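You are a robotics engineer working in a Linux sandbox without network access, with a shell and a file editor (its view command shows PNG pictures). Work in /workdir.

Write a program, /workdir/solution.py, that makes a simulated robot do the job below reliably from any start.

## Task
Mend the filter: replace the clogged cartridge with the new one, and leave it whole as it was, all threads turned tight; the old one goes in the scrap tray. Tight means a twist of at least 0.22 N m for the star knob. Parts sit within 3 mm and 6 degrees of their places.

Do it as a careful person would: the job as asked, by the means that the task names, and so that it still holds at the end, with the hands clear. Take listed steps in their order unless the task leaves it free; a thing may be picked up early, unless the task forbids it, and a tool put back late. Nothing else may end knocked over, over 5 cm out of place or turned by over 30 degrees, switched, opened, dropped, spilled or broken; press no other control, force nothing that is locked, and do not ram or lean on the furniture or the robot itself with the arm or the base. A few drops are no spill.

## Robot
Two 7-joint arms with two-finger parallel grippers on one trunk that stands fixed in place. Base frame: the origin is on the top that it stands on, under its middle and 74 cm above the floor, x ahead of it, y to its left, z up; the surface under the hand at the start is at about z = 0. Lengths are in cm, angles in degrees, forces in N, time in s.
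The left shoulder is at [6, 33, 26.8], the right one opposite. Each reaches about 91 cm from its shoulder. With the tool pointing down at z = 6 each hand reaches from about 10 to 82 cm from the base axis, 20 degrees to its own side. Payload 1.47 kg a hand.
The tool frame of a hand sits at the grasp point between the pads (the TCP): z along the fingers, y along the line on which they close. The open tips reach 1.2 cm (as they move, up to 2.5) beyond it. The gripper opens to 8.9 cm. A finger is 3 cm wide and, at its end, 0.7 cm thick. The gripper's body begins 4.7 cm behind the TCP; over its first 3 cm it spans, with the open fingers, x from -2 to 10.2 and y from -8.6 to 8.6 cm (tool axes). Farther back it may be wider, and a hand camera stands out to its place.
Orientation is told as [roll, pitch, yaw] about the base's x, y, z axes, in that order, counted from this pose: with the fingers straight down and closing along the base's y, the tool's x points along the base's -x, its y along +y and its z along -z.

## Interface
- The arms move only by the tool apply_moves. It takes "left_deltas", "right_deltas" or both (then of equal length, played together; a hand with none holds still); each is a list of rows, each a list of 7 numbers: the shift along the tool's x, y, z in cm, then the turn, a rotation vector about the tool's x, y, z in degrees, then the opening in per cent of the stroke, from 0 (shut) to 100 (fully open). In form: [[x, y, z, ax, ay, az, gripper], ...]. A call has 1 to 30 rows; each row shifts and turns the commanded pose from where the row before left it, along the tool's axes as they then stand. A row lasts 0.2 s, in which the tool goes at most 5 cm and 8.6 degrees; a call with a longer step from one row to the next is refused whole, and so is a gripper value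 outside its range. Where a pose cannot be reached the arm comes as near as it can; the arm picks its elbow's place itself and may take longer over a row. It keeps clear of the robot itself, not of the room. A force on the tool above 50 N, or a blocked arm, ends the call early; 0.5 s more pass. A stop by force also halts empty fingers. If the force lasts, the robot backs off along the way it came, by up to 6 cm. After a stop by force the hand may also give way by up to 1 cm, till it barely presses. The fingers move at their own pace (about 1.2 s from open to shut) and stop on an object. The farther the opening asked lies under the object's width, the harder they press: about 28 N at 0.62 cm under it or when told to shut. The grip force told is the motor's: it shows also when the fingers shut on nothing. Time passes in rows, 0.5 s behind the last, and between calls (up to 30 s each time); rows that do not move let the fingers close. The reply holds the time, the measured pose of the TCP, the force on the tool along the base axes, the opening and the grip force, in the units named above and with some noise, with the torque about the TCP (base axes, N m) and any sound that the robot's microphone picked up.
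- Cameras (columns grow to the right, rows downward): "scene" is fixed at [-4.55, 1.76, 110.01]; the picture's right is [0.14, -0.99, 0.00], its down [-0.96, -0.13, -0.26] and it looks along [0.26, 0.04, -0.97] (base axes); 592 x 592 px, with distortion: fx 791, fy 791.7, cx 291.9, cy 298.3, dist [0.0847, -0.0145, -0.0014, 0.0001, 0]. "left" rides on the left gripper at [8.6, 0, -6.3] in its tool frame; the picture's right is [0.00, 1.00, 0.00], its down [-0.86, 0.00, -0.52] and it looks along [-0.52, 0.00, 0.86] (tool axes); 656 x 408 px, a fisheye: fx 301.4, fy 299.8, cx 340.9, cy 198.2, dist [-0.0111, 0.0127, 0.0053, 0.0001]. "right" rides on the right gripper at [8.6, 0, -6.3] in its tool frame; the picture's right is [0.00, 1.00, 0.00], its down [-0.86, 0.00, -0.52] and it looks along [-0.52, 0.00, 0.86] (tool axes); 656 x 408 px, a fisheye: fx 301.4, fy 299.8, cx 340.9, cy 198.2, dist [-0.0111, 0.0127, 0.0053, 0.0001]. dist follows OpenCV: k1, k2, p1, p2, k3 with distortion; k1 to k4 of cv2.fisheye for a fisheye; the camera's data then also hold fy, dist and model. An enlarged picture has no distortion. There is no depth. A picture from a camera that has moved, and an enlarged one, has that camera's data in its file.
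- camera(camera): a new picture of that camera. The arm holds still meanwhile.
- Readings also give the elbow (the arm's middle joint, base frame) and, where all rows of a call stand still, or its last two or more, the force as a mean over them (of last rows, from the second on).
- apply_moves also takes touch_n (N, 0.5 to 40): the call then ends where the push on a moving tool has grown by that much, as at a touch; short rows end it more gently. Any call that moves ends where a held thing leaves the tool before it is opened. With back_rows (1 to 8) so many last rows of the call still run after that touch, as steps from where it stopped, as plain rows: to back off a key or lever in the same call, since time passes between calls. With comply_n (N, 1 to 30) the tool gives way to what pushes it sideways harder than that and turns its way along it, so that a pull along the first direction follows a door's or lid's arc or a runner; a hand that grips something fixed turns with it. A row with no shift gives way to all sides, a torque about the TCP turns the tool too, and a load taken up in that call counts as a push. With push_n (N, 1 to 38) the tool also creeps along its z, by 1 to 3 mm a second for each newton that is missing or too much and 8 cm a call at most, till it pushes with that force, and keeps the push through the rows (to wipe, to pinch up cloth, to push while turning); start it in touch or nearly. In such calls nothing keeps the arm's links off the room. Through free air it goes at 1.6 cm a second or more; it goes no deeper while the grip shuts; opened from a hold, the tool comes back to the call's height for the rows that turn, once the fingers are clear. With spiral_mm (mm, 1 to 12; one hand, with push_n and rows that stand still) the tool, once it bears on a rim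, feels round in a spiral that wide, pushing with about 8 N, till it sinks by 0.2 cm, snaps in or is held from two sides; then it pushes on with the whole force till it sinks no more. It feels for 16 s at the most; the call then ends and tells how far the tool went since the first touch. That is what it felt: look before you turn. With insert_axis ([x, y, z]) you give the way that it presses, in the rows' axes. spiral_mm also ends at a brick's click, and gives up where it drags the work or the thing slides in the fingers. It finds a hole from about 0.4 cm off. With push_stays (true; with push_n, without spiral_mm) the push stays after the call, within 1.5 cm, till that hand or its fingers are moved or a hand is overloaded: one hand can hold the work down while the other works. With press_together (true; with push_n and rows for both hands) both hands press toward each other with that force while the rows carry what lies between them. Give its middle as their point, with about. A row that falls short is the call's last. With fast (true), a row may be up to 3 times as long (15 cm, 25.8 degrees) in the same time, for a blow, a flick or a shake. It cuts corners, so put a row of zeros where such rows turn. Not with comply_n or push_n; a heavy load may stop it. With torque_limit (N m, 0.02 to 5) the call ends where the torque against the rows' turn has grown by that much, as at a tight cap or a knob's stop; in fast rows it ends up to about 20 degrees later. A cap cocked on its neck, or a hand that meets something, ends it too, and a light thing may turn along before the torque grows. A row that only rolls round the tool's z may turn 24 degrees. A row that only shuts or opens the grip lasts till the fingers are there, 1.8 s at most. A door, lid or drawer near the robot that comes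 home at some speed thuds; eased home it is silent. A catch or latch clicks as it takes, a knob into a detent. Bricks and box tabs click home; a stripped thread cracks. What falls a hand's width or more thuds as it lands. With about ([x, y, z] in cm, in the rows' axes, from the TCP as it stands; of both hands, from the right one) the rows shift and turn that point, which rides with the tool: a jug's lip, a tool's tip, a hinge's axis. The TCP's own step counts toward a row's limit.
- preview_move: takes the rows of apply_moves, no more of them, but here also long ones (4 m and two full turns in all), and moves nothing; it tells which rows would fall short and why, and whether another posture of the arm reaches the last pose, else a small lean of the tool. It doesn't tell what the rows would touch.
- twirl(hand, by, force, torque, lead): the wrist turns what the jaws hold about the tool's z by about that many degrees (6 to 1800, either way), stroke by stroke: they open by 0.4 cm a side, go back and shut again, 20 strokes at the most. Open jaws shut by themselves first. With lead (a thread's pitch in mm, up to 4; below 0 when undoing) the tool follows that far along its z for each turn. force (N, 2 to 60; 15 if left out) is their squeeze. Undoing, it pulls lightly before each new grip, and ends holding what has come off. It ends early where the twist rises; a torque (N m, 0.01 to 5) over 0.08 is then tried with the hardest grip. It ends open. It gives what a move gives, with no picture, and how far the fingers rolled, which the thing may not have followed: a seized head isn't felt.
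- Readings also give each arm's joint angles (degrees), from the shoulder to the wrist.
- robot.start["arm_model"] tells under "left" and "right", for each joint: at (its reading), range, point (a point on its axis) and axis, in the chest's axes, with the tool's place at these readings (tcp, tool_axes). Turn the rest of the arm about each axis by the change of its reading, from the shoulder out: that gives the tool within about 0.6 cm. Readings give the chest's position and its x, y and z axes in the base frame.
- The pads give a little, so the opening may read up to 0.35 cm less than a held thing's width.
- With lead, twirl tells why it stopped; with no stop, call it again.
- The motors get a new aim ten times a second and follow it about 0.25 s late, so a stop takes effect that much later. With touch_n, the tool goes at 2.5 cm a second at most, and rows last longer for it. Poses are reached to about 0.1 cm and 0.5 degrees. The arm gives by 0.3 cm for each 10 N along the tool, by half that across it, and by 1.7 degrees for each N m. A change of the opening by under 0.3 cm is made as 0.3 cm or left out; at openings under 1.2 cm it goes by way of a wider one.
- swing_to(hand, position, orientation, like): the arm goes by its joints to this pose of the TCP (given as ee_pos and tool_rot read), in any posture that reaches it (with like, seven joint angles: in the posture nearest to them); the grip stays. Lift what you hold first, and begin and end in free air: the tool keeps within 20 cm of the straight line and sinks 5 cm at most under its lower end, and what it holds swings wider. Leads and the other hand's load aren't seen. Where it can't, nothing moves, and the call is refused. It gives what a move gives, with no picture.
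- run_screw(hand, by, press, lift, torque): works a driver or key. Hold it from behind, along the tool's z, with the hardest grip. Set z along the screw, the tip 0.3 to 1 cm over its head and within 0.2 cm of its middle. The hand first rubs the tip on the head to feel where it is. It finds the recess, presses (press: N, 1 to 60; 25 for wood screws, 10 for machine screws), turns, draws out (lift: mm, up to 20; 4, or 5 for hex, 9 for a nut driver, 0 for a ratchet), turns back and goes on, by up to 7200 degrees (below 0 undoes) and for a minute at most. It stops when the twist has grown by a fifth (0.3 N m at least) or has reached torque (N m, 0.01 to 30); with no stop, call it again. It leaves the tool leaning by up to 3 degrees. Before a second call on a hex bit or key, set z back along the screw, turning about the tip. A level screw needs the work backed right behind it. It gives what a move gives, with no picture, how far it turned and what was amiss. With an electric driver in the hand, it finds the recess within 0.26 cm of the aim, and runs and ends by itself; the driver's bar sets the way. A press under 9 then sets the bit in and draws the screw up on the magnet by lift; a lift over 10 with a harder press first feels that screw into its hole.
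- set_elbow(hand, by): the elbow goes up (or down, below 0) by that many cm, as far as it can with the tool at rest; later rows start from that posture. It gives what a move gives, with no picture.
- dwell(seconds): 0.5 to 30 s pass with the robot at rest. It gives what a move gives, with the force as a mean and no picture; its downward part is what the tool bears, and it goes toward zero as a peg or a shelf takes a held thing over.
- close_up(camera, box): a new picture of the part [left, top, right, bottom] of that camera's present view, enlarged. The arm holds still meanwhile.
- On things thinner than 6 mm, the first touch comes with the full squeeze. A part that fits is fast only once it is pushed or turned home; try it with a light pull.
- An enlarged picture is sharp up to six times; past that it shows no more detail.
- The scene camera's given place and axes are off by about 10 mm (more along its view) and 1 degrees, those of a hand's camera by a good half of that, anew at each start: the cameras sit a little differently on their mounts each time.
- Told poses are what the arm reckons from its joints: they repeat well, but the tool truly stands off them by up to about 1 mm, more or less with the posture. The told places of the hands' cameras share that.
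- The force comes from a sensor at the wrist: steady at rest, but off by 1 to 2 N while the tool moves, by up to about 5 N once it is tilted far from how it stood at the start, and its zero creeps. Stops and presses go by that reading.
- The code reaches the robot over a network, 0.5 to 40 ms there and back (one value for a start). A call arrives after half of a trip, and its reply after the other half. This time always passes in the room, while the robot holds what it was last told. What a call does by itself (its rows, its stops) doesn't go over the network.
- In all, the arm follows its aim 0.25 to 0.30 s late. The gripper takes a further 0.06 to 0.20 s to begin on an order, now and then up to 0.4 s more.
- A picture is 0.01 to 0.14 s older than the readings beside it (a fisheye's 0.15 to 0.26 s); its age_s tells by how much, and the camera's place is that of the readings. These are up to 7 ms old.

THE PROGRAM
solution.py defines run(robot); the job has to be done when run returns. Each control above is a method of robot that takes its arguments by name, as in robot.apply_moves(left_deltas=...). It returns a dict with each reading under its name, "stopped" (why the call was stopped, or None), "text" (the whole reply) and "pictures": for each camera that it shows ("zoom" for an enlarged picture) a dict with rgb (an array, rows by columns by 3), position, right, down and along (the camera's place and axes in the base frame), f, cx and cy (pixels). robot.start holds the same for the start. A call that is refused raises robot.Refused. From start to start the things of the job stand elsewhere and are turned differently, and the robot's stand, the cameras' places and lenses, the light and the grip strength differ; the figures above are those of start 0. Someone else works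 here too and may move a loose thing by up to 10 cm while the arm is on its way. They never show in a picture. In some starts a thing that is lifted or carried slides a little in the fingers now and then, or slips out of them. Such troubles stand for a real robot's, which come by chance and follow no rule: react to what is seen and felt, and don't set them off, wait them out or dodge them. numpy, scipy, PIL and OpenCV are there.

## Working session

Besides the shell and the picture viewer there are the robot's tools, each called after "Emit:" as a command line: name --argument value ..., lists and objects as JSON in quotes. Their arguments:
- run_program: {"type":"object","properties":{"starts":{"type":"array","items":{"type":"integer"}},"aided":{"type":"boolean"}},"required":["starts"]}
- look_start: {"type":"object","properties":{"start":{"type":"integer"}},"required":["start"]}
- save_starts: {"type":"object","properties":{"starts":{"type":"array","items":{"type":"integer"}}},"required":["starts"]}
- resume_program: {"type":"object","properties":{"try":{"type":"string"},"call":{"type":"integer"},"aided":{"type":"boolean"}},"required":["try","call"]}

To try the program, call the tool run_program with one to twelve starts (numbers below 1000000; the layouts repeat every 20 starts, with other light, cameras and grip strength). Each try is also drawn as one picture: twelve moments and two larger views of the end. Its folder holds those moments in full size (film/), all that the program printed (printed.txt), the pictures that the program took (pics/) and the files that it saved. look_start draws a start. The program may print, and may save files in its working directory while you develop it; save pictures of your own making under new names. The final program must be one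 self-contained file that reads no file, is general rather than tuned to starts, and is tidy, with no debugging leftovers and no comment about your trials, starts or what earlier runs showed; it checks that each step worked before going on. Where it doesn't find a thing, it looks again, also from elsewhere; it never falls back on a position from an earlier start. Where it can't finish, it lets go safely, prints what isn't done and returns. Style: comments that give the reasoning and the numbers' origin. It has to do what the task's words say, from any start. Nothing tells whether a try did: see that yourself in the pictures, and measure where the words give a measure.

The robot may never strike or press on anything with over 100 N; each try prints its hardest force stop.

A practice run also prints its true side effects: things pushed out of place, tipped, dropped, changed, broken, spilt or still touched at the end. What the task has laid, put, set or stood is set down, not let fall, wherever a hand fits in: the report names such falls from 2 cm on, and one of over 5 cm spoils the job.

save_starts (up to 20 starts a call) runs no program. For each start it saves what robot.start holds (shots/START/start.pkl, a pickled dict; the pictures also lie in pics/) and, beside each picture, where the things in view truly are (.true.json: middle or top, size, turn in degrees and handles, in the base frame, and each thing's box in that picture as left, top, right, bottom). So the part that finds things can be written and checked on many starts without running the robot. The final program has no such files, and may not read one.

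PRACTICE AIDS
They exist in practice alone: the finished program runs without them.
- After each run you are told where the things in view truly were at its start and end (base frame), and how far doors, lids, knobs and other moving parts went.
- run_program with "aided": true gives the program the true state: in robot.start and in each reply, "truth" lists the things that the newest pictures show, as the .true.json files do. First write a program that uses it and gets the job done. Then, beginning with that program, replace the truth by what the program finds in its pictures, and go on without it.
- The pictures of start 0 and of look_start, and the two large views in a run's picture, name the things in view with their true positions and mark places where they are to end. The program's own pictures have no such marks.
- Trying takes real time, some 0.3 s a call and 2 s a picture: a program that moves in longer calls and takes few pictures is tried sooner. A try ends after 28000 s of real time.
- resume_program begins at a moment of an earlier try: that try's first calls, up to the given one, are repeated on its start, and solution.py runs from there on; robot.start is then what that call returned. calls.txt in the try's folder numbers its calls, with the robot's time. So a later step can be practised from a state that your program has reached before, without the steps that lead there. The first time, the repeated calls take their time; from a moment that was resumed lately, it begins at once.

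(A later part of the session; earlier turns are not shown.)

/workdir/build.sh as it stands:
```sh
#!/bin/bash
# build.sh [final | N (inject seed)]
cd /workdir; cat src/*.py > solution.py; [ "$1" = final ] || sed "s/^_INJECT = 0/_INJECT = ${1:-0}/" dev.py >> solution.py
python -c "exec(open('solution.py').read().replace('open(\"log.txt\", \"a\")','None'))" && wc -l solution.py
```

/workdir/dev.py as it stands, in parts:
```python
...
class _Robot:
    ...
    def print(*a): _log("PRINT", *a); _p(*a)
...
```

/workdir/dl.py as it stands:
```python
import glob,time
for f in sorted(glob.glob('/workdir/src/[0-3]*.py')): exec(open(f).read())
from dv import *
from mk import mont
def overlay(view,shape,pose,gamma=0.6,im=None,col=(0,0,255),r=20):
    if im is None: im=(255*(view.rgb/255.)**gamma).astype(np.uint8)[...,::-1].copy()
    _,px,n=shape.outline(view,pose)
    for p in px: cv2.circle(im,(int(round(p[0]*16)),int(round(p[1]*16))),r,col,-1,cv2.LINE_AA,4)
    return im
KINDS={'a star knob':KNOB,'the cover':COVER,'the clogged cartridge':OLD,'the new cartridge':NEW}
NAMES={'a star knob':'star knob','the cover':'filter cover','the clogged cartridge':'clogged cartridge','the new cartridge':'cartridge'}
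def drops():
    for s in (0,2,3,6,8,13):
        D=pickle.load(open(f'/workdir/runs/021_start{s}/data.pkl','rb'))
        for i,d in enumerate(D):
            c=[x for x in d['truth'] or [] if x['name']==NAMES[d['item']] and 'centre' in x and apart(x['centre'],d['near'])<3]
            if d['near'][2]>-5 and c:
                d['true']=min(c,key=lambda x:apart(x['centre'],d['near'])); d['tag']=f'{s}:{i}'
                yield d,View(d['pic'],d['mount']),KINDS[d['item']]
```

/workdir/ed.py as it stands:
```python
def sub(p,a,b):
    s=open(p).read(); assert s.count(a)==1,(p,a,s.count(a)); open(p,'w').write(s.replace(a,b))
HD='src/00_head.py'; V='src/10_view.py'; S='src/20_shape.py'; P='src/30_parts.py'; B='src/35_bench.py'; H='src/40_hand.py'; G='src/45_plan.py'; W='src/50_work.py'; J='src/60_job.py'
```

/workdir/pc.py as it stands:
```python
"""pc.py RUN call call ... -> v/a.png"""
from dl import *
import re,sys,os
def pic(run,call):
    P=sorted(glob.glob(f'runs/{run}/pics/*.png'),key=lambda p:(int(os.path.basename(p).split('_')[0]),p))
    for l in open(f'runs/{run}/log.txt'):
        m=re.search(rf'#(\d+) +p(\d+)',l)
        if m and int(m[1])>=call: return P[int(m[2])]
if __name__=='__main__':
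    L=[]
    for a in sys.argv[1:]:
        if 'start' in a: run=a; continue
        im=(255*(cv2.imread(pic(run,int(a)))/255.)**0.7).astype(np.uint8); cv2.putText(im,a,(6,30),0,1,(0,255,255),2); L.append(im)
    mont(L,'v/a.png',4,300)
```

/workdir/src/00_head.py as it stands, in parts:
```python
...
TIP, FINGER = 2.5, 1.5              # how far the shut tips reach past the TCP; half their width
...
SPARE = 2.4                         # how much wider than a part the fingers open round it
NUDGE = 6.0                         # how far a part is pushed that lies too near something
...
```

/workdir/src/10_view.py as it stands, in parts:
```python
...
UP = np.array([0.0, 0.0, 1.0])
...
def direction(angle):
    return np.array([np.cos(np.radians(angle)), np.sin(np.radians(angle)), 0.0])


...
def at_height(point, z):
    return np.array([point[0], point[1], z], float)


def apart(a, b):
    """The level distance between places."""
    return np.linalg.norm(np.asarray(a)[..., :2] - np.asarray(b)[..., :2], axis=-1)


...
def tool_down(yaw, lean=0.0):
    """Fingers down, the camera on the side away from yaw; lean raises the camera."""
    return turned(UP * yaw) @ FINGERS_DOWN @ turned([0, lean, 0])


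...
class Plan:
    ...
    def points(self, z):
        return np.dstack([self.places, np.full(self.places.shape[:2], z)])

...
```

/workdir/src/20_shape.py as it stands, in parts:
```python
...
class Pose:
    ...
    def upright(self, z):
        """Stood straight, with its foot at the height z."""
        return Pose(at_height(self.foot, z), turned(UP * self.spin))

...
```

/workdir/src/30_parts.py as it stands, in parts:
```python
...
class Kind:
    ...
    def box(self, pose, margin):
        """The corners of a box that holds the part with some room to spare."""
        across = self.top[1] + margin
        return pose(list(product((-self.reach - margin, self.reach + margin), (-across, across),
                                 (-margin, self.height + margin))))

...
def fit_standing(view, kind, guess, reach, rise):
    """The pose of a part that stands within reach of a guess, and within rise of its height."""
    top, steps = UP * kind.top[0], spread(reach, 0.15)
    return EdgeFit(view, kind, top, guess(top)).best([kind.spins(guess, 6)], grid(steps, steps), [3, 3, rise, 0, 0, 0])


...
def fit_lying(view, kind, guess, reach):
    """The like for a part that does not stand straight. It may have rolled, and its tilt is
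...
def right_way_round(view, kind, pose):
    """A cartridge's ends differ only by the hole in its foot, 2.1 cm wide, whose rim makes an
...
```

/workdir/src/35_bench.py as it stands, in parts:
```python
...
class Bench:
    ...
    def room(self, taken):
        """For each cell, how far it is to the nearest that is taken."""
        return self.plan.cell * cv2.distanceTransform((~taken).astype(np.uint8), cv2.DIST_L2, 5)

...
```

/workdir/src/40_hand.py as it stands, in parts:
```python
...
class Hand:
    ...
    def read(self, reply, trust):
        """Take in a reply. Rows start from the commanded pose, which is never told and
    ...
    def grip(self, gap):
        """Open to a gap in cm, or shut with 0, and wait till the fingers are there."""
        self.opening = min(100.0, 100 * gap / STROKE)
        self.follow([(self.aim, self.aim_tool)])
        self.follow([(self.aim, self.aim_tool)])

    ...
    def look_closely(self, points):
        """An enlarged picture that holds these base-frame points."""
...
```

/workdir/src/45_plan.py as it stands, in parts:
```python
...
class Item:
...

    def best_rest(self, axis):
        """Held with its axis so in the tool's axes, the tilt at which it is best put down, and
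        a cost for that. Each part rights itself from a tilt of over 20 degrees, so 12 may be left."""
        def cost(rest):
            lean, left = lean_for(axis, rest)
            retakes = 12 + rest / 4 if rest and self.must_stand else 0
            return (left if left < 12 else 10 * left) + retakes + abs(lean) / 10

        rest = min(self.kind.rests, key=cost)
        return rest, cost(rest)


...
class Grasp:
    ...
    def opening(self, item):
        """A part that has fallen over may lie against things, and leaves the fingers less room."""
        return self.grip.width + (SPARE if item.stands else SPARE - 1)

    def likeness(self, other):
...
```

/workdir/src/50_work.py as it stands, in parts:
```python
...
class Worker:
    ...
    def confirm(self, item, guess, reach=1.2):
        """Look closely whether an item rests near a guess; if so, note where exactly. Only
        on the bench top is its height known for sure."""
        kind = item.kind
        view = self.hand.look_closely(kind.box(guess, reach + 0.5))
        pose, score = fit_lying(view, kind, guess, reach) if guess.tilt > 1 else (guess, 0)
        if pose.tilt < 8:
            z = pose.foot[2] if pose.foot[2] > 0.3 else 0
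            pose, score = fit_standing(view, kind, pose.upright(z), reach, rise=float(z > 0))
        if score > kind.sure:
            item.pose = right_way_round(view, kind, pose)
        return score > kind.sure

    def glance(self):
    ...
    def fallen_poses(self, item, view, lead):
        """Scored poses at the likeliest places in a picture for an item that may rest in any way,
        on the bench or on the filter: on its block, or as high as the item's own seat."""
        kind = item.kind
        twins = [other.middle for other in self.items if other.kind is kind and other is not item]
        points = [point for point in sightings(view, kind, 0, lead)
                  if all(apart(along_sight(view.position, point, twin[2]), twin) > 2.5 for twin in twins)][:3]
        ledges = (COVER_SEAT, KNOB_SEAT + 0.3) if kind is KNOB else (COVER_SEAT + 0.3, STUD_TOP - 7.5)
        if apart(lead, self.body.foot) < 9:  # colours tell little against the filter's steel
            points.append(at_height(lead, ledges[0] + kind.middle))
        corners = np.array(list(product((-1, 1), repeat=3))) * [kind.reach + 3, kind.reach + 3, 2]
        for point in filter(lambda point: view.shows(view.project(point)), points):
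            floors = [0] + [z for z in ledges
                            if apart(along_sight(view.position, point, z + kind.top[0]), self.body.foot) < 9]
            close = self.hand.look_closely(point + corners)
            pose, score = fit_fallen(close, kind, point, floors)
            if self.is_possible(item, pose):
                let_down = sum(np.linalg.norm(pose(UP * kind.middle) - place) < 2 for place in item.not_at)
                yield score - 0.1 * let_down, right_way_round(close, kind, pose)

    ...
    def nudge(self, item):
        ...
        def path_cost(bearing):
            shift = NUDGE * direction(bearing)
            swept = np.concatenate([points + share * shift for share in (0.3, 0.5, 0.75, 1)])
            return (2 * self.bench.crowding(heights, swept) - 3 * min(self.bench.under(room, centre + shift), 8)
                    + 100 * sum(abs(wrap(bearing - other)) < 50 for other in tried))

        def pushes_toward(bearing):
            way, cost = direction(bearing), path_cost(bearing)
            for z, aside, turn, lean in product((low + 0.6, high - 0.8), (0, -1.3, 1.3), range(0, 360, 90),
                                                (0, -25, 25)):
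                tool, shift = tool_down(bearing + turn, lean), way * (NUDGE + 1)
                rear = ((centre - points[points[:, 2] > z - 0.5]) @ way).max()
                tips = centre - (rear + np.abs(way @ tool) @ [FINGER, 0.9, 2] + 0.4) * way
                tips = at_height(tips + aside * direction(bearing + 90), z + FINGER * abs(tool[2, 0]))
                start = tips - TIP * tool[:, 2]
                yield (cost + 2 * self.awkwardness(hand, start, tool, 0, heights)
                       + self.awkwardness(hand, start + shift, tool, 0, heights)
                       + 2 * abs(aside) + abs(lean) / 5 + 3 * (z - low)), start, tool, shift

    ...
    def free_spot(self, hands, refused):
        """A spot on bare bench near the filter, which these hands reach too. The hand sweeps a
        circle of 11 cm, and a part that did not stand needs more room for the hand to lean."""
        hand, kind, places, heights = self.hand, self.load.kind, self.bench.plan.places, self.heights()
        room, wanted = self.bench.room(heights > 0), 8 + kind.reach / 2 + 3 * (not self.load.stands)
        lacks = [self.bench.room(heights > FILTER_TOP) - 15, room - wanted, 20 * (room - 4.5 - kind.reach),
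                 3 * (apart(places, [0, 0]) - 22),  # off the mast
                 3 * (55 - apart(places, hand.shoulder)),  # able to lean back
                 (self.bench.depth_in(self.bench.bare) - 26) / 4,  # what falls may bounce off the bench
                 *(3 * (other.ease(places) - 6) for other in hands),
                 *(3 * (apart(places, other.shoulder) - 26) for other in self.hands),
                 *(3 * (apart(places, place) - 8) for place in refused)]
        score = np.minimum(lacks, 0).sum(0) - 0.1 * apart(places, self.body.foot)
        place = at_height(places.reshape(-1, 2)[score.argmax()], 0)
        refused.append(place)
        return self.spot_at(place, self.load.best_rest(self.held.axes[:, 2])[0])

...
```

```bash
cd /workdir; ./tl 044_start120 353 470 60 'elbow| fl |search\(|pick\('; echo; ./tl 044_start120 528 755 70 'elbow| fl |pick\(' | grep -v "leaflet\|scrap\|filter\|star k"
```

```text
#353 INJECT the new cartridge
#353 SOUND heard: thud, thud
#353 !! fit_load Slipped 
#361 ff[28.6, 16.4, 6.4] (P[26.9, 16.91, 0.95] tilt 14.0 spin 78, 0.33) TRUE cartri off [-13.46, 17.21, 1.56] tilt 90
#363 ff[28.6, 7.6, 6.4] (P[33.99, 8.37, 7.96] tilt 67.7 spin 179, 0.51) TRUE cartri off [-10.07, 8.9, 6.67] tilt 90
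#365 ff[43.4, 16.8, 6.4] (P[42.53, 14.74, 0.79] tilt 4.4 spin -54, 0.32) TRUE cartri off [1.26, 15.41, 1.48] tilt 90
#367 ff[32.33, 16.6, 5.9] (P[31.3, 16.97, 2.74] tilt 13.8 spin 22, 0.32) TRUE cartri off [-9.34, 16.86, 3.35] tilt 90
#373 ff[27.0, 18.0, 6.4] (P[27.36, 14.16, 7.73] tilt 88.8 spin 89, 0.44) TRUE cartri off [-13.68, 17.86, 5.29] tilt 90
#375 ff[31.8, 18.0, 6.4] (P[30.54, 17.51, 0.37] tilt 2.9 spin 9, 0.44) TRUE cartri off [-10.41, 18.07, 1.07] tilt 90
#377 ff[27.4, 9.6, 6.4] (P[28.75, 10.88, 4.65] tilt 36.5 spin 76, 0.55) TRUE cartri off [-11.9, 13.23, 4.72] tilt 90
#379 ff[32.33, 16.6, 5.9] (P[30.54, 17.5, -0.39] tilt 4.0 spin -8, 0.44) TRUE cartri off [-10.38, 18.13, 0.31] tilt 90
#386 ff[29.8, 16.4, 6.4] (P[32.07, 17.29, 1.11] tilt 17.3 spin -36, 0.33) TRUE cartri off [-9.81, 17.23, 1.67] tilt 90
#388 ff[26.2, 16.0, 6.4] (P[26.45, 17.26, 1.08] tilt 11.2 spin -38, 0.36) TRUE cartri off [-14.9, 17.19, 1.72] tilt 90
#390 ff[41.0, 16.4, 6.4] (P[39.89, 14.8, 1.34] tilt 60.0 spin 16, 0.43) TRUE cartri off [1.45, 16.09, 0.44] tilt 90
#392 ff[32.33, 16.6, 5.9] (P[31.81, 17.1, 2.13] tilt 16.7 spin -58, 0.30) TRUE cartri off [-10.03, 17.06, 2.69] tilt 90
#397 ff[29.0, 16.0, 6.4] (P[34.59, 14.52, 9.05] tilt 83.1 spin 179, 0.46) TRUE cartri off [-9.68, 15.06, 6.94] tilt 90
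#399 ff[28.6, 7.6, 6.4] (P[34.91, 7.81, 8.44] tilt 77.2 spin 180, 0.60) TRUE cartri off [-9.31, 8.32, 6.65] tilt 90
#401 ff[33.0, 7.2, 6.4] (P[34.92, 7.8, 8.39] tilt 77.3 spin -180, 0.59) TRUE cartri off [-9.31, 8.3, 6.59] tilt 90
#403 ff[32.33, 16.6, 5.9] (P[32.56, 17.16, 1.04] tilt 17.5 spin 44, 0.37) TRUE cartri off [-8.13, 16.79, 1.59] tilt 90
#409 ff[27.4, 17.6, 6.4] (P[26.91, 17.53, 0.51] tilt 15.4 spin 106, 0.36) TRUE cartri off [-13.34, 18.14, 1.1] tilt 90
#411 ff[27.8, 9.2, 6.4] (P[33.03, 11.52, 6.81] tilt 84.3 spin 180, 0.40) TRUE cartri off [-11.26, 12.03, 4.63] tilt 90
#413 ff[31.8, 17.6, 6.4] (P[32.4, 13.74, 5.87] tilt 92.1 spin 90, 0.52) TRUE cartri off [-8.71, 17.43, 3.25] tilt 90
#415 ff[32.33, 16.6, 5.9] (P[30.81, 13.81, 8.01] tilt 92.9 spin 90, 0.56) TRUE cartri off [-10.29, 17.5, 5.35] tilt 90
#421 ff[30.2, 16.0, 6.4] (P[31.91, 17.0, 2.1] tilt 18.3 spin 2, 0.30) TRUE cartri off [-9.74, 16.67, 2.64] tilt 90
#423 ff[26.6, 15.6, 6.4] (P[25.28, 15.3, 8.13] tilt 92.2 spin -1, 0.42) TRUE cartri off [-12.62, 15.74, 5.5] tilt 90
#425 ff[41.4, 16.4, 6.4] (P[40.72, 18.04, 2.85] tilt 87.4 spin -73, 0.39) TRUE cartri off [0.53, 15.47, 0.5] tilt 90
#427 ff[32.33, 16.6, 5.9] (P[31.48, 16.38, 4.02] tilt 18.2 spin -25, 0.31) TRUE cartri off [-10.19, 16.06, 4.56] tilt 90
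#432 ff[33.0, 16.4, 6.4] (P[35.6, 16.4, 5.22] tilt 27.1 spin -27, 0.38) TRUE cartri off [-4.2, 16.23, 5.57] tilt 90
#434 ff[42.2, 0.0, 6.4] (P[38.47, -2.17, 2.63] tilt 89.2 spin 33, 0.63) TRUE cartri off [0.06, 0.06, 0.17] tilt 90
#436 ff[17.4, 28.8, 6.4] (P[10.77, 34.0, 2.25] tilt 56.8 spin -27, 0.20) TRUE star k off [-16.94, -11.22, 2.5] tilt 0
#438 ff[32.33, 16.6, 5.9] (P[31.9, 16.62, 2.77] tilt 39.6 spin -4, 0.33) TRUE cartri off [-7.17, 16.98, 2.74] tilt 90
#444 ff[31.0, 9.2, 6.4] (P[32.86, 11.58, 7.21] tilt 34.7 spin 21, 0.41) TRUE cartri off [-6.54, 12.74, 7.34] tilt 90
#446 ff[41.4, 1.2, 6.4] (P[38.4, -2.2, 2.64] tilt 89.5 spin 33, 0.70) TRUE cartri off [-0.02, 0.05, 0.17] tilt 90
#446 cg (left h0.9 turn 0 lean 0) 
#452 fd(10.24, 0.50) -> False [39.08, -1.75, 10.09] gap 6.31
#460 fd(2.64, 0.20) -> False [39.11, -1.79, 2.47] gap 6.31
#464 close True 
#464 fit_load(0, 3.00, 6.50)
#464 set_aside((left))
#466 fh 0.74 
#466 check_load() -> True held P[0.87, -0.02, 0.1] tilt 89.8 spin 180 lean -90.2 gap 4.92
#466 free ([33.0, 32.0, 0.0] yaw -62 tilt 90) 

#528 STOP apply_moves stopped in row 9 (left hand): the held thing left the tool; the commanded pose is now the measured one
#528 SOUND heard: thud
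#528 !! set_aside Slipped 
#528 !! fit_load Slipped 
#530 search(new, [32.96, 31.87, 29.87])
#536 ff[22.2, 30.0, 6.4] (P[22.25, 30.36, 2.71] tilt 88.7 spin -165, 0.65) TRUE cartri off [0.05, -0.05, 0.28] tilt 90
#538 ff[28.2, 19.6, 6.4] (P[31.5, 17.77, 3.32] tilt 65.2 spin -180, 0.40) TRUE cartri off [9.5, -11.84, 2.16] tilt 90
#540 ff[33.0, 18.8, 6.4] (P[32.71, 17.58, 2.53] tilt 19.5 spin -171, 0.45) TRUE cartri off [13.51, -10.96, 3.05] tilt 90
#545 ff[20.2, 30.4, 6.4] (P[22.22, 30.44, 2.93] tilt 89.2 spin -165, 0.72) TRUE cartri off [0.02, 0.04, 0.47] tilt 90
#545 cg (left h5.5 turn 0 lean -28) 
#550 fd(10.94, 0.50) -> False [16.81, 29.03, 10.87] gap 6.29
#552 search(new, [19.12, 29.64, 2.97])
#558 ff[21.4, 29.2, 6.4] (P[22.32, 30.32, 2.86] tilt 89.0 spin -165, 0.70) TRUE cartri off [0.13, -0.1, 0.41] tilt 90
#560 ff[27.8, 17.6, 6.4] (P[26.11, 17.1, 1.08] tilt 21.9 spin 22, 0.39) TRUE cartri off [8.12, -12.06, 1.55] tilt 90
#562 ff[13.0, 33.2, 6.4] (P[11.21, 34.5, 4.15] tilt 34.0 spin -22, 0.22) TRUE cartri off [-6.23, 4.24, 4.3] tilt 90
#567 ff[19.8, 30.0, 6.4] (P[22.22, 30.42, 2.98] tilt 89.3 spin -165, 0.75) TRUE cartri off [0.02, 0.01, 0.52] tilt 90
#569 ff[26.2, 19.2, 6.4] (P[25.95, 20.59, 2.89] tilt 77.2 spin -89, 0.53) TRUE cartri off [6.92, -12.13, 1.1] tilt 90
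#571 ff[26.6, 10.8, 6.4] (P[26.21, 10.49, 4.65] tilt 32.6 spin 80, 0.33) TRUE cartri off [7.41, -17.41, 4.84] tilt 90
#578 ff[19.8, 28.8, 6.4] (P[22.24, 30.24, 3.07] tilt 90.1 spin -165, 0.78) TRUE cartri off [0.05, -0.17, 0.57] tilt 90
#580 ff[26.2, 17.2, 6.4] (P[27.27, 17.81, 7.22] tilt 168.5 spin 49, 0.37) TRUE cartri off [8.21, -12.42, 1.58] tilt 90
#582 ff[10.6, 30.4, 6.4] (P[9.91, 29.8, 3.89] tilt 22.7 spin -22, 0.24) TRUE cartri off [-8.05, -0.27, 4.34] tilt 90
#587 ff[21.8, 27.6, 6.4] (P[22.38, 30.16, 2.94] tilt 89.3 spin -165, 0.73) TRUE cartri off [0.19, -0.27, 0.48] tilt 90
#587 cg (left h0.9 turn 0 lean -15) 
#591 fd(10.96, 0.50) -> False [21.49, 30.07, 11.08] gap 6.29
#593 search(new, [19.15, 29.43, 3.07])
#599 ff[21.4, 29.2, 6.4] (P[22.29, 30.33, 2.85] tilt 89.1 spin -165, 0.70) TRUE cartri off [0.1, -0.09, 0.41] tilt 90
#601 ff[13.0, 33.2, 6.4] (P[11.65, 34.22, 4.9] tilt 38.2 spin -26, 0.25) TRUE cartri off [-5.68, 3.74, 4.92] tilt 90
#603 ff[28.2, 17.6, 6.4] (P[27.47, 17.41, 0.64] tilt 7.6 spin 122, 0.38) TRUE cartri off [8.75, -11.99, 1.32] tilt 90
#609 ff[20.2, 30.0, 6.4] (P[22.24, 30.39, 3.0] tilt 89.3 spin -165, 0.75) TRUE cartri off [0.04, -0.02, 0.54] tilt 90
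#611 ff[26.2, 19.2, 6.4] (P[27.13, 17.0, 2.6] tilt 29.6 spin 100, 0.48) TRUE cartri off [7.76, -11.04, 2.88] tilt 90
#613 ff[26.6, 10.8, 6.4] (P[26.93, 8.7, 5.23] tilt 40.9 spin 92, 0.32) TRUE cartri off [7.76, -18.81, 5.15] tilt 90
#620 ff[19.4, 28.4, 6.4] (P[22.22, 30.22, 3.1] tilt 90.1 spin -165, 0.78) TRUE cartri off [0.02, -0.19, 0.6] tilt 90
#622 ff[25.8, 17.2, 6.4] (P[27.2, 13.63, 5.67] tilt 91.1 spin 90, 0.52) TRUE cartri off [8.1, -12.77, 3.1] tilt 90
#624 ff[10.6, 30.0, 6.4] (P[7.84, 28.56, 4.35] tilt 23.0 spin -21, 0.23) TRUE cartri off [-10.09, -1.5, 4.79] tilt 90
#629 ff[21.8, 27.6, 6.4] (P[22.38, 30.16, 2.93] tilt 89.3 spin -165, 0.72) TRUE cartri off [0.19, -0.27, 0.47] tilt 90
#631 ff[29.0, 16.0, 6.4] (P[34.96, 14.72, 8.76] tilt 76.7 spin -180, 0.45) TRUE cartri off [12.75, -14.89, 6.99] tilt 90
#633 ff[11.8, 26.8, 6.4] (P[9.21, 27.35, 6.34] tilt 50.9 spin -29, 0.29) TRUE cartri off [-7.73, -3.47, 5.86] tilt 90
#639 ff[10.2, 28.4, 6.4] (P[6.33, 28.72, 1.29] tilt 34.8 spin -8, 0.22) TRUE cartri off [-10.96, -1.12, 1.42] tilt 90
#641 ff[27.4, 17.6, 6.4] (P[27.04, 17.55, 1.01] tilt 15.7 spin 89, 0.32) TRUE cartri off [8.8, -11.95, 1.59] tilt 90
#643 ff[27.8, 9.2, 6.4] (P[32.45, 11.19, 5.59] tilt 72.4 spin 179, 0.41) TRUE cartri off [10.3, -18.38, 4.06] tilt 90
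#650 ff[19.4, 27.2, 6.4] (P[22.29, 30.07, 3.09] tilt 90.1 spin -165, 0.77) TRUE cartri off [0.09, -0.34, 0.58] tilt 90
#652 ff[11.4, 30.4, 6.4] (P[10.96, 32.52, 4.49] tilt 35.6 spin -64, 0.30) TRUE cartri off [-7.31, 1.25, 4.59] tilt 90
#654 ff[30.2, 16.0, 6.4] (P[31.93, 16.99, 2.01] tilt 18.2 spin -73, 0.34) TRUE cartri off [12.25, -13.42, 2.55] tilt 90
#659 ff[25.4, 28.0, 6.4] (P[15.92, 28.86, 2.41] tilt 89.7 spin 14, 0.61) TRUE cartri off [-0.09, 0.06, -0.07] tilt 90
#661 ff[17.8, 28.4, 6.4] (P[15.8, 29.78, 2.66] tilt 49.2 spin -18, 0.35) TRUE cartri off [-1.0, -0.56, 2.25] tilt 90
#663 ff[16.6, 32.0, 6.4] (P[11.43, 34.15, 2.85] tilt 54.2 spin -21, 0.39) TRUE cartri off [-5.25, 3.63, 2.22] tilt 90
#669 ff[31.0, 9.6, 6.4] (P[32.8, 10.11, 6.77] tilt 32.9 spin 23, 0.36) TRUE leafle off [-20.21, 10.09, -3.84] tilt 0
#671 ff[35.0, 9.2, 6.4] (P[31.81, 7.41, 2.4] tilt 42.5 spin 31, 0.37) TRUE leafle off [-20.93, 7.82, -8.54] tilt 0
#673 ff[35.4, 17.6, 6.4] (P[33.01, 13.72, 2.59] tilt 93.5 spin 88, 0.47) TRUE cartri off [14.03, -12.68, -0.11] tilt 90
#679 ff[24.6, 28.0, 6.4] (P[22.51, 30.03, 2.89] tilt 88.0 spin -165, 0.57) TRUE cartri off [0.31, -0.38, 0.5] tilt 90
#690 ff[23.8, 32.4, 6.4] (P[16.69, 29.14, 2.97] tilt 84.4 spin 17, 0.68) TRUE cartri off [0.64, 0.48, 0.79] tilt 90
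#692 ff[14.2, 38.8, 6.4] (P[11.62, 38.91, 5.98] tilt 52.9 spin 18, 0.38) TRUE cartri off [-5.05, 10.09, 5.41] tilt 90
#699 ff[23.0, 32.4, 6.4] (P[16.0, 28.73, 2.56] tilt 89.9 spin 15, 0.68) TRUE cartri off [-0.01, -0.04, 0.06] tilt 90
#701 ff[27.4, 21.2, 6.4] (P[26.82, 19.06, 2.97] tilt 33.7 spin 51, 0.46) TRUE cartri off [8.85, -9.17, 3.13] tilt 90
#703 ff[31.8, 13.2, 6.4] (P[32.78, 12.88, 5.27] tilt 54.0 spin 84, 0.35) TRUE cartri off [13.94, -14.14, 4.65] tilt 90
#710 ff[13.0, 38.4, 6.4] (P[10.99, 37.27, 5.17] tilt 40.4 spin 7, 0.29) TRUE cartri off [-6.05, 7.94, 5.11] tilt 90
#712 ff[-0.2, 50.4, 6.4] (P[-7.26, 49.32, 2.01] tilt 53.6 spin -12, 0.05) TRUE cartri off [-23.84, 19.18, 1.41] tilt 90
#721 ff[9.4, 38.8, 6.4] (P[9.36, 36.7, 3.04] tilt 37.3 spin 85, 0.22) TRUE cartri off [-9.58, 9.03, 3.09] tilt 90
#725 ff[17.0, 31.2, 6.4] (P[17.57, 28.99, 1.1] tilt 29.9 spin 82, 0.40) TRUE cartri off [-1.3, 0.97, 1.37] tilt 90
#730 ff[19.8, 31.2, 6.4] (P[15.93, 28.79, 2.71] tilt 90.5 spin 13, 0.65) TRUE cartri off [-0.06, -0.06, 0.18] tilt 90
#730 cg (left h3.2 turn 0 lean -15) 
#735 fd(11.00, 0.50) -> False [19.16, 29.4, 10.89] gap 6.29
#737 cg (left h3.2 turn 180 lean -40) 
#743 fd(10.46, 0.50) -> False [19.04, 29.54, 10.47] gap 6.29
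#748 fd(3.07, 0.20) -> False [19.34, 29.57, 3.04] gap 6.29
```

```bash
cd /workdir; ./tl 044_start120 550 552 60 'elbow|search\(|pick\('; ./tl 044_start120 591 593 60 'elbow|search\(|pick\('; ./tl 044_start120 500 507 60 'elbow|search\(|pick\(';  ./tl 044_start120 951 980 60 'elbow|search\(|pick\('; ./tl 044_start126 408 531 60 'elbow| fl |pick\(' | cut -c1-125; python pc.py 044_start120 552 593 955 977 044_start126 426
```

```text
#550 fd(10.94, 0.50) -> False [16.81, 29.03, 10.87] gap 6.29
#552 fl (P[22.43, 30.41, 2.97] tilt 87.6 spin -165, 0.56) TRUE cartri off [0.23, -0.0, 0.6] tilt 90
#591 fd(10.96, 0.50) -> False [21.49, 30.07, 11.08] gap 6.29
#593 fl (P[22.08, 30.36, 2.44] tilt 89.0 spin -165, 0.55) TRUE cartri off [-0.11, -0.06, -0.0] tilt 90
#500 fl (P[31.54, 34.8, 2.61] tilt 90.6 spin -62, 0.74) TRUE cartri off [0.04, -0.13, 0.08] tilt 90
#505 fd(3.03, 0.20) -> True [34.31, 29.61, 5.08] gap 6.31
#506 close False 
#506 cg (left h3.2 turn 180 lean -40) 
#951 close True 
#951 fit_load(0, 3.00, 6.50)
#951 set_aside((left))
#953 fh 0.15 
#955 fh 0.18 
#955 check_load() -> False held P[-4.11, 0.0, 4.06] tilt 129.3 spin -0 lean 50.7 gap 4.49
#955 free ([33.0, 32.0, 0.0] yaw 138 tilt 0) 
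#963 fh 0.18 
#965 fh 0.86 
#965 check_load() -> True held P[-1.88, 0.46, 6.62] tilt 133.1 spin -5 lean 46.8 gap 4.49
#968 fd(9.20, 0.50) -> False [30.6, 34.5, 11.95] gap 4.49
#968 set_down(S([33.0, 32.0, 0.0] yaw 138 tilt 0))
#970 fh 0.94 
#970 check_load() -> True held P[-2.01, 0.81, 6.35] tilt 130.1 spin -10 lean 49.5 gap 4.49
#970 lower(S([33.0, 32.0, 0.0] yaw 138 tilt 0), 2.00)
#975 fd(5.69, 0.20) -> False [30.6, 34.49, 11.79] gap 4.49
#977 fh 0.95 
#977 check_load() -> True held P[-2.01, 0.81, 6.35] tilt 130.2 spin -10 lean 49.4 gap 4.49
#977 lower -> inf 
#977 set_down -> False 
#977 free ([20.0, 55.0, 0.0] yaw -62 tilt 0) 
#980 STOP apply_moves stopped in row 3 (left hand): the held thing left the tool; the commanded pose is now the measured one
#980 SOUND heard: thud, thud
#980 !! set_aside Slipped 
#980 !! fit_load Slipped 
#408 search(new, [28.99, 12.14, 18.69])
#414 ff[28.2, 15.6, 6.4] (P[26.35, 16.61, 2.69] tilt 24.5 spin -49, 0.38) TRUE cartri off [-1.39, 3.6, -0.99] tilt 8
#416 ff[32.2, 15.2, 6.4] (P[32.26, 12.39, 2.8] tilt 71.2 spin 90, 0.48) TRUE cartri off [3.63, 3.42, -2.76] tilt 8
#418 ff[27.8, 6.8, 6.4] (P[27.65, 10.51, 2.76] tilt 89.6 spin -90, 0.53) TRUE cartri off [-0.97, -4.69, -3.82] tilt 8
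#420 ff[28.99, 12.14, 5.9] (P[27.17, 13.32, 2.65] tilt 13.2 spin 68, 0.74) TRUE cartri off [-1.01, 0.73, -0.83] tilt 8
#420 cg (left h5.5 turn 120 lean 0) 
#424 fd(15.77, 0.50) -> False [27.95, 12.21, 15.85] gap 6.29
#426 search(new, [27.59, 12.73, 5.77])
#432 ff[27.8, 15.6, 6.4] (P[26.75, 15.91, 4.84] tilt 22.9 spin -51, 0.37) TRUE cartri off [-1.07, 2.94, 1.19] tilt 8
#434 ff[31.4, 15.6, 6.4] (P[31.09, 16.96, 3.98] tilt 18.3 spin 39, 0.38) TRUE cartri off [2.92, 4.05, 0.42] tilt 8
#436 ff[27.8, 6.8, 6.4] (P[25.8, 7.02, 1.39] tilt 15.8 spin 82, 0.41) TRUE cartri off [-1.94, -4.82, -2.13] tilt 8
#438 ff[27.59, 12.73, 5.9] (P[29.29, 12.02, 3.44] tilt 11.1 spin -2, 0.70) TRUE cartri off [0.07, 0.05, -0.02] tilt 8
#443 ff[26.6, 9.2, 6.4] (P[28.88, 11.27, 3.15] tilt 10.3 spin 138, 0.58) TRUE cartri off [-0.11, -0.31, -0.3] tilt 8
#445 ff[31.4, 9.2, 6.4] (P[31.28, 7.26, 2.08] tilt 22.6 spin 89, 0.29) TRUE cartri off [2.69, -3.51, -1.56] tilt 8
#447 ff[26.6, 17.6, 6.4] (P[26.03, 13.61, 3.09] tilt 92.4 spin 90, 0.55) TRUE cartri off [-2.55, 4.81, -3.64] tilt 8
#449 ff[27.59, 12.73, 5.9] (P[28.57, 11.02, 3.31] tilt 11.0 spin 150, 0.70) TRUE cartri off [-0.25, -0.41, -0.15] tilt 8
#456 ff[29.8, 15.6, 6.4] (P[23.99, 15.68, 7.44] tilt 80.4 spin -1, 0.44) TRUE cartri off [-1.45, 3.62, 1.38] tilt 8
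#458 ff[29.8, 8.0, 6.4] (P[30.59, 7.5, 7.27] tilt 98.8 spin 177, 0.43) TRUE cartri off [-1.16, -4.32, 0.18] tilt 8
#460 ff[25.4, 16.4, 6.4] (P[26.45, 16.78, 1.13] tilt 16.0 spin -32, 0.41) TRUE cartri off [-2.93, 4.37, -2.39] tilt 8
#462 ff[27.59, 12.73, 5.9] (P[29.87, 11.93, 3.06] tilt 15.9 spin -57, 0.73) TRUE cartri off [0.4, 0.03, -0.47] tilt 8
#467 ff[33.0, 15.6, 6.4] (P[32.99, 11.95, 5.08] tilt 73.6 spin 88, 0.47) TRUE cartri off [4.48, 3.02, -0.61] tilt 8
#469 ff[33.0, 7.2, 6.4] (P[34.8, 7.57, 8.32] tilt 78.2 spin -179, 0.59) TRUE cartri off [3.07, -4.48, 2.38] tilt 8
#471 ff[13.4, 27.6, 6.4] (P[13.58, 24.82, 9.9] tilt 42.7 spin -28, 0.34) TRUE cartri off [-13.1, 11.8, 5.65] tilt 8
#473 ff[27.59, 12.73, 5.9] (P[28.24, 11.82, 2.72] tilt 5.2 spin 8, 0.66) TRUE cartri off [-0.6, -0.02, -0.7] tilt 8
#479 ff[27.8, 9.2, 6.4] (P[27.09, 10.0, 2.91] tilt 19.8 spin 155, 0.63) TRUE cartri off [-1.03, -1.03, -0.68] tilt 8
#481 ff[32.2, 9.2, 6.4] (P[32.31, 13.32, 5.84] tilt 70.9 spin -88, 0.48) TRUE cartri off [3.82, -1.7, 0.28] tilt 8
#483 ff[27.4, 17.6, 6.4] (P[27.57, 13.68, 3.27] tilt 91.7 spin 90, 0.60) TRUE cartri off [-1.02, 4.87, -3.43] tilt 8
#485 ff[27.59, 12.73, 5.9] (P[28.74, 11.87, 3.21] tilt 6.6 spin -63, 0.73) TRUE cartri off [-0.22, -0.04, -0.21] tilt 8
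#491 ff[30.6, 15.6, 6.4] (P[30.69, 17.05, 1.92] tilt 14.3 spin -25, 0.36) TRUE cartri off [2.12, 4.26, -1.57] tilt 8
#493 ff[26.2, 15.6, 6.4] (P[25.48, 15.41, 7.83] tilt 84.2 spin -1, 0.43) TRUE cartri off [0.07, 3.36, 1.55] tilt 8
#495 ff[30.6, 7.2, 6.4] (P[31.74, 6.8, 2.49] tilt 14.9 spin -113, 0.42) TRUE cartri off [2.53, -4.65, -1.02] tilt 8
#497 ff[27.59, 12.73, 5.9] (P[28.04, 12.07, 9.84] tilt 168.5 spin -4, 0.75) TRUE cartri off [0.08, 0.12, 0.11] tilt 8
#502 ff[35.0, 16.4, 6.4] (P[33.89, 16.83, 3.13] tilt 38.0 spin -16, 0.43) TRUE cartri off [7.18, 4.27, -0.95] tilt 8
#504 ff[37.0, 7.2, 6.4] (P[34.26, 4.72, 4.17] tilt 102.3 spin 92, 0.39) TRUE cartri off [5.54, -4.16, -3.11] tilt 8
#506 ff[17.0, 28.4, 6.4] (P[11.1, 33.58, 2.66] tilt 57.2 spin -28, 0.21) TRUE filter off [-16.73, -10.8, -0.9] tilt 0
#508 ff[27.59, 12.73, 5.9] (P[22.04, 14.96, 2.07] tilt 90.1 spin -95, 0.44) TRUE cartri off [-6.83, -0.23, -4.53] tilt 8
#514 ff[25.4, 11.2, 6.4] (P[28.93, 12.4, 11.0] tilt 176.8 spin -6, 0.57) TRUE cartri off [0.34, 0.22, 1.21] tilt 8
#514 cg (left h5.5 turn 180 lean 15) 
#519 fd(16.55, 0.50) -> False [28.17, 12.03, 16.53] gap 6.29
#527 fd(9.23, 0.20) -> False [28.21, 12.07, 9.29] gap 6.29
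#531 close True 
#531 fit_load(0, 3.00, 6.50)
```

View /workdir/v/a.png

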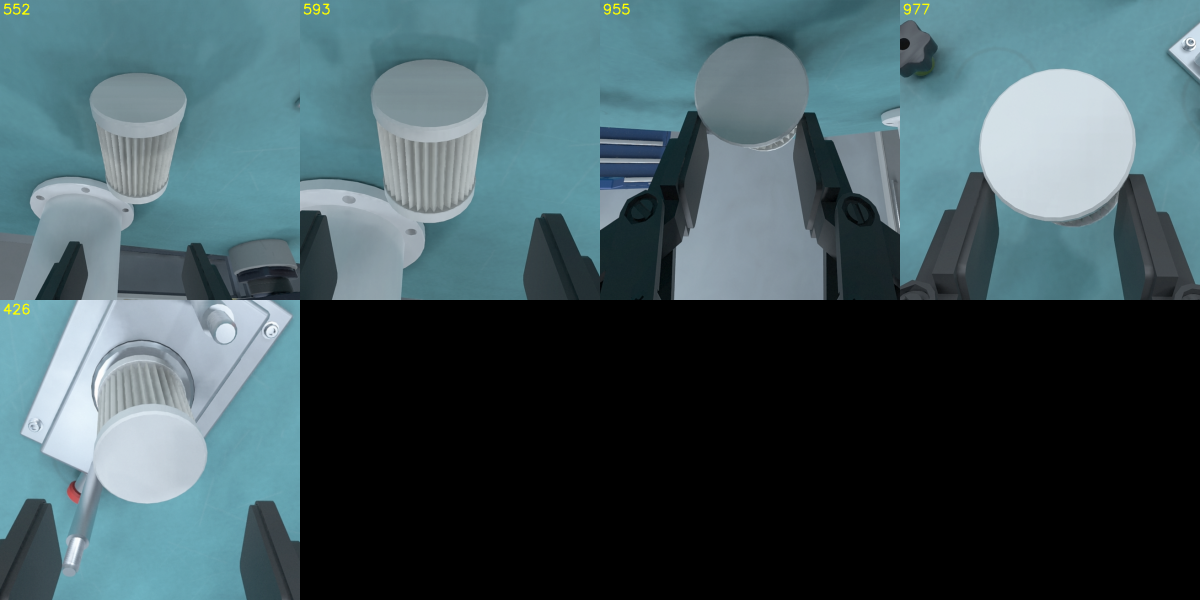

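```bash
cd /workdir; ./tl 044_start126 424 427 60 'elbow|pick\('; ./tl 044_start119 833 872 40 'elbow| fl |pick\(' | cut -c1-140;  ./tl 044_start120 808 892 60 'elbow| fl |pick\(' | cut -c1-125
```

```text
#424 fd(15.77, 0.50) -> False [27.95, 12.21, 15.85] gap 6.29
#426 fl (P[28.62, 13.29, 3.07] tilt 11.5 spin 63, 0.46) TRUE cartri off [-0.23, 0.7, -0.39] tilt 8
#426 search(new, [27.59, 12.73, 5.77])
#833 STOP apply_moves stopped in row 9 (right hand): the held thing left the tool; the commanded pose is now the measured one
#833 SOUND heard: thud
#833 !! fit_load Slipped 
#835 search(first, [49.02, -30.03, 23.06])
#842 ff[48.2, -29.6, 3.0] (P[46.24, -29.62, 1.77] tilt 89.6 spin -1, 0.80) TRUE star k off [-0.16, 0.16, 0.08] tilt 90
#842 cg (right h2.8 turn 180 lean -40) 
#848 fd(10.56, 0.50) -> False [49.37, -29.64, 10.61] gap 4.77
#856 fd(3.05, 0.20) -> False [49.45, -29.66, 3.04] gap 4.77
#863 close True 
#863 fit_load(-1, 11.20, 14.00)
#863 set_aside((left))
#865 fh 0.94 
#865 check_load() -> True held P[-1.54, -0.09, 2.98] tilt 129.9 spin 0 lean 50.1 gap 3.33
#865 free ([41.0, 9.0, 0.0] yaw -110 tilt 0) 
#866 STOP apply_moves stopped in row 13 (right hand): the held thing left the tool; the commanded pose is now the measured one
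#866 SOUND heard: thud, thud, thud
#866 !! set_aside Slipped 
#866 !! fit_load Slipped 
#867 SOUND heard: thud
#868 search(first, [49.35, -29.71, 30.94])
#808 STOP apply_moves stopped in row 9 (left hand): the held thing left the tool; the commanded pose is now the measured one
#808 SOUND heard: thud
#808 !! fit_load Slipped 
#810 search(new, [31.04, 24.72, 22.97])
#816 ff[28.2, 17.6, 6.4] (P[33.35, 15.45, 5.91] tilt 80.8 spin 180, 0.44) TRUE star k off [-15.81, -18.65, 4.92] tilt 0
#818 ff[32.6, 17.6, 6.4] (P[33.89, 17.29, 8.17] tilt 68.5 spin 179, 0.56) TRUE star k off [-15.09, -16.76, 7.84] tilt 0
#820 ff[13.4, 30.4, 6.4] (P[12.06, 30.16, 5.22] tilt 36.1 spin -12, 0.20) TRUE star k off [-16.2, -14.23, 6.3] tilt 0
#825 ff[26.2, 19.2, 6.4] (P[25.89, 20.28, 1.89] tilt 77.9 spin -89, 0.52) TRUE star k off [-20.03, -16.94, 1.06] tilt 0
#827 ff[31.4, 19.2, 6.4] (P[31.51, 17.45, -0.3] tilt 5.8 spin -4, 0.49) TRUE star k off [-14.39, -16.34, 1.39] tilt 0
#829 ff[26.6, 10.8, 6.4] (P[26.43, 9.83, 5.05] tilt 37.0 spin 79, 0.37) TRUE clogge off [5.8, 24.82, 4.01] tilt 0
#836 ff[30.2, 16.8, 6.4] (P[31.65, 19.14, 2.87] tilt 90.3 spin -91, 0.39) TRUE star k off [-14.38, -18.15, 1.36] tilt 0
#838 ff[25.8, 17.2, 6.4] (P[25.71, 13.48, 2.01] tilt 89.8 spin 90, 0.50) TRUE star k off [-20.3, -17.42, 0.52] tilt 0
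#840 ff[40.6, 16.8, 6.4] (P[41.9, 16.4, 1.69] tilt 20.0 spin -83, 0.26) TRUE star k off [-5.19, -17.61, 3.19] tilt 0
#845 ff[29.0, 16.0, 6.4] (P[34.13, 14.84, 8.33] tilt 75.9 spin 180, 0.48) TRUE star k off [-14.98, -19.25, 7.61] tilt 0
#847 ff[13.8, 28.0, 6.4] (P[11.9, 26.66, 6.51] tilt 42.2 spin -30, 0.21) TRUE star k off [-16.33, -18.4, 7.38] tilt 0
#849 ff[28.6, 7.6, 6.4] (P[34.88, 7.78, 8.44] tilt 76.5 spin 180, 0.60) TRUE clogge off [10.77, 20.89, 5.59] tilt 0
#855 ff[27.4, 17.6, 6.4] (P[26.97, 17.53, 0.88] tilt 15.5 spin 70, 0.30) TRUE star k off [-18.18, -16.45, 2.47] tilt 0
#857 ff[27.8, 9.2, 6.4] (P[33.09, 11.69, 6.79] tilt 85.4 spin 180, 0.41) TRUE clogge off [8.9, 24.79, 3.45] tilt 0
#859 ff[31.8, 17.6, 6.4] (P[33.34, 17.22, 8.66] tilt 72.7 spin 179, 0.50) TRUE star k off [-15.72, -16.85, 8.11] tilt 0
#865 ff[30.2, 16.0, 6.4] (P[31.87, 16.97, 2.24] tilt 18.3 spin -24, 0.29) TRUE star k off [-14.71, -17.95, 3.78] tilt 0
#867 ff[26.6, 15.6, 6.4] (P[25.32, 15.42, 7.58] tilt 95.6 spin 1, 0.47) TRUE star k off [-17.5, -18.64, 5.77] tilt 0
#869 ff[11.8, 30.0, 6.4] (P[10.42, 32.83, 3.86] tilt 35.9 spin -59, 0.23) TRUE star k off [-18.71, -12.78, 4.95] tilt 0
#874 ff[56.6, 27.2, 6.4] (P[55.51, 30.29, 2.61] tilt 89.4 spin -84, 0.73) TRUE cartri off [-0.07, -0.09, 0.14] tilt 90
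#874 cg (left h0.9 turn 0 lean 0) 
#880 fd(10.21, 0.50) -> False [55.65, 29.49, 10.22] gap 6.31
#888 fd(2.64, 0.20) -> False [55.58, 29.46, 2.58] gap 6.31
#892 close True 
#892 fit_load(0, 3.00, 6.50)
#892 set_aside((left))
```

```bash
cd /workdir; cat > e9.py <<'E'
from ed import *
sub(G,'''        """A part that has fallen over may lie against things, and leaves the fingers less room."""
        return self.grip.width + (SPARE if item.stands else SPARE - 1)''',
'''        """A part that has fallen over may lie against things, and leaves the fingers less room.
        End to end it needs all of it, as it may lie aslant."""
        return self.grip.width + (SPARE if item.stands or self.grip.endwise else SPARE - 1)''')
sub(G,'''    def best_rest(self, axis):''','''    def let_downs(self, pose):
        """How often a close look has failed to find it at a pose."""
        return sum(np.linalg.norm(pose(UP * self.kind.middle) - place) < 1.2 for place in self.not_at)

    def best_rest(self, axis):''')
sub(W,'''                let_down = sum(np.linalg.norm(pose(UP * kind.middle) - place) < 2 for place in item.not_at)
                yield score - 0.1 * let_down, right_way_round(close, kind, pose)''',
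'''                yield score - 0.1 * item.let_downs(pose), right_way_round(close, kind, pose)''')
sub(W,'''        on the bench top is its height known for sure."""
        kind = item.kind
        view = self.hand.look_closely(kind.box(guess, reach + 0.5))
        pose, score = fit_lying(view, kind, guess, reach) if guess.tilt > 1 else (guess, 0)
        if pose.tilt < 8:
            z = pose.foot[2] if pose.foot[2] > 0.3 else 0
            pose, score = fit_standing(view, kind, pose.upright(z), reach, rise=float(z > 0))
        if score > kind.sure:
            item.pose = right_way_round(view, kind, pose)
        return score > kind.sure
''','''        on the bench top is its height known for sure. Where it has been found again after a
        look like this had failed, the hand's shadow is to blame, and less is asked."""
        kind, sure = item.kind, item.kind.sure * 0.85 ** item.let_downs(guess)
        view = self.hand.look_closely(kind.box(guess, reach + 0.5))
        fits = [fit_lying(view, kind, guess, reach) if guess.tilt > 1 else (guess, 0)]
        if fits[0][0].tilt < 8:
            z = fits[0][0].foot[2] if fits[0][0].foot[2] > 0.3 else 0
            fits.insert(0, fit_standing(view, kind, fits[0][0].upright(z), reach, rise=float(z > 0)))
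        for pose, score in fits:
            if score > sure:
                item.pose = right_way_round(view, kind, pose)
                return True
        return False
''')
sub(W,'''            for z, aside, turn, lean in product((low + 0.6, high - 0.8), (0, -1.3, 1.3), range(0, 360, 90),
                                                (0, -25, 25)):
                tool, shift = tool_down(bearing + turn, lean), way * (NUDGE + 1)
                rear = ((centre - points[points[:, 2] > z - 0.5]) @ way).max()
                tips = centre - (rear + np.abs(way @ tool) @ [FINGER, 0.9, 2] + 0.4) * way
                tips = at_height(tips + aside * direction(bearing + 90), z + FINGER * abs(tool[2, 0]))
                start = tips - TIP * tool[:, 2]
''','''            for z, aside, turn, lean in product((low + 0.6, high - 0.8), (0, -0.8, 0.8), range(0, 360, 90),
                                                (0, -25, 25)):
                tool, shift = tool_down(bearing + turn, lean), way * (NUDGE + 1)
                rear = ((centre - points[points[:, 2] > z - 0.5]) @ way).max()
                tips = (centre - (rear + np.abs(way @ tool) @ [FINGER, 0.9, 2] + 0.4) * way
                        + aside * (np.abs(across @ tool) @ [FINGER, 0.7, 0]) * across)
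                start = at_height(tips, max(z, low + 0.6 + FINGER * abs(tool[2, 0]))) - TIP * tool[:, 2]
''')
sub(W,"way, cost = direction(bearing), path_cost(bearing)","way, across, cost = direction(bearing), direction(bearing + 90), path_cost(bearing)")
sub(W,'''                 3 * (55 - apart(places, hand.shoulder)),  # able to lean back
''','''                 3 * (55 - apart(places, hand.shoulder)),  # able to lean back
                 3 * (apart(places, hand.shoulder) - 34) * (not self.load.stands),  # and forward
''')
E
python e9.py && ./build.sh
```

```text
1907 solution.py
```

```bash
cd /workdir; cat src/*.py > /tmp/f.py; awk 'length>110{n++} length>100{m++} END{print n, m}' /tmp/f.py; awk '{print length}' /tmp/f.py | sort -n | tail -3; python - <<'E'
import re,ast
s=open('/tmp/f.py').read(); t=ast.parse(s)
names=set()
for n in ast.walk(t):
    if isinstance(n,(ast.FunctionDef,ast.ClassDef)): names.add(n.name)
    if isinstance(n,ast.Name) and isinstance(n.ctx,ast.Store): names.add(n.id)
    if isinstance(n,ast.alias): names.add(n.asname or n.name)
    if isinstance(n,ast.Attribute) and isinstance(n.ctx,ast.Store): names.add(n.attr)
print([n for n in names if len(re.findall(r'\b'+n+r'\b',s))<2])
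E
```

```text
14 77
115
115
119
['run', '__call__']
```

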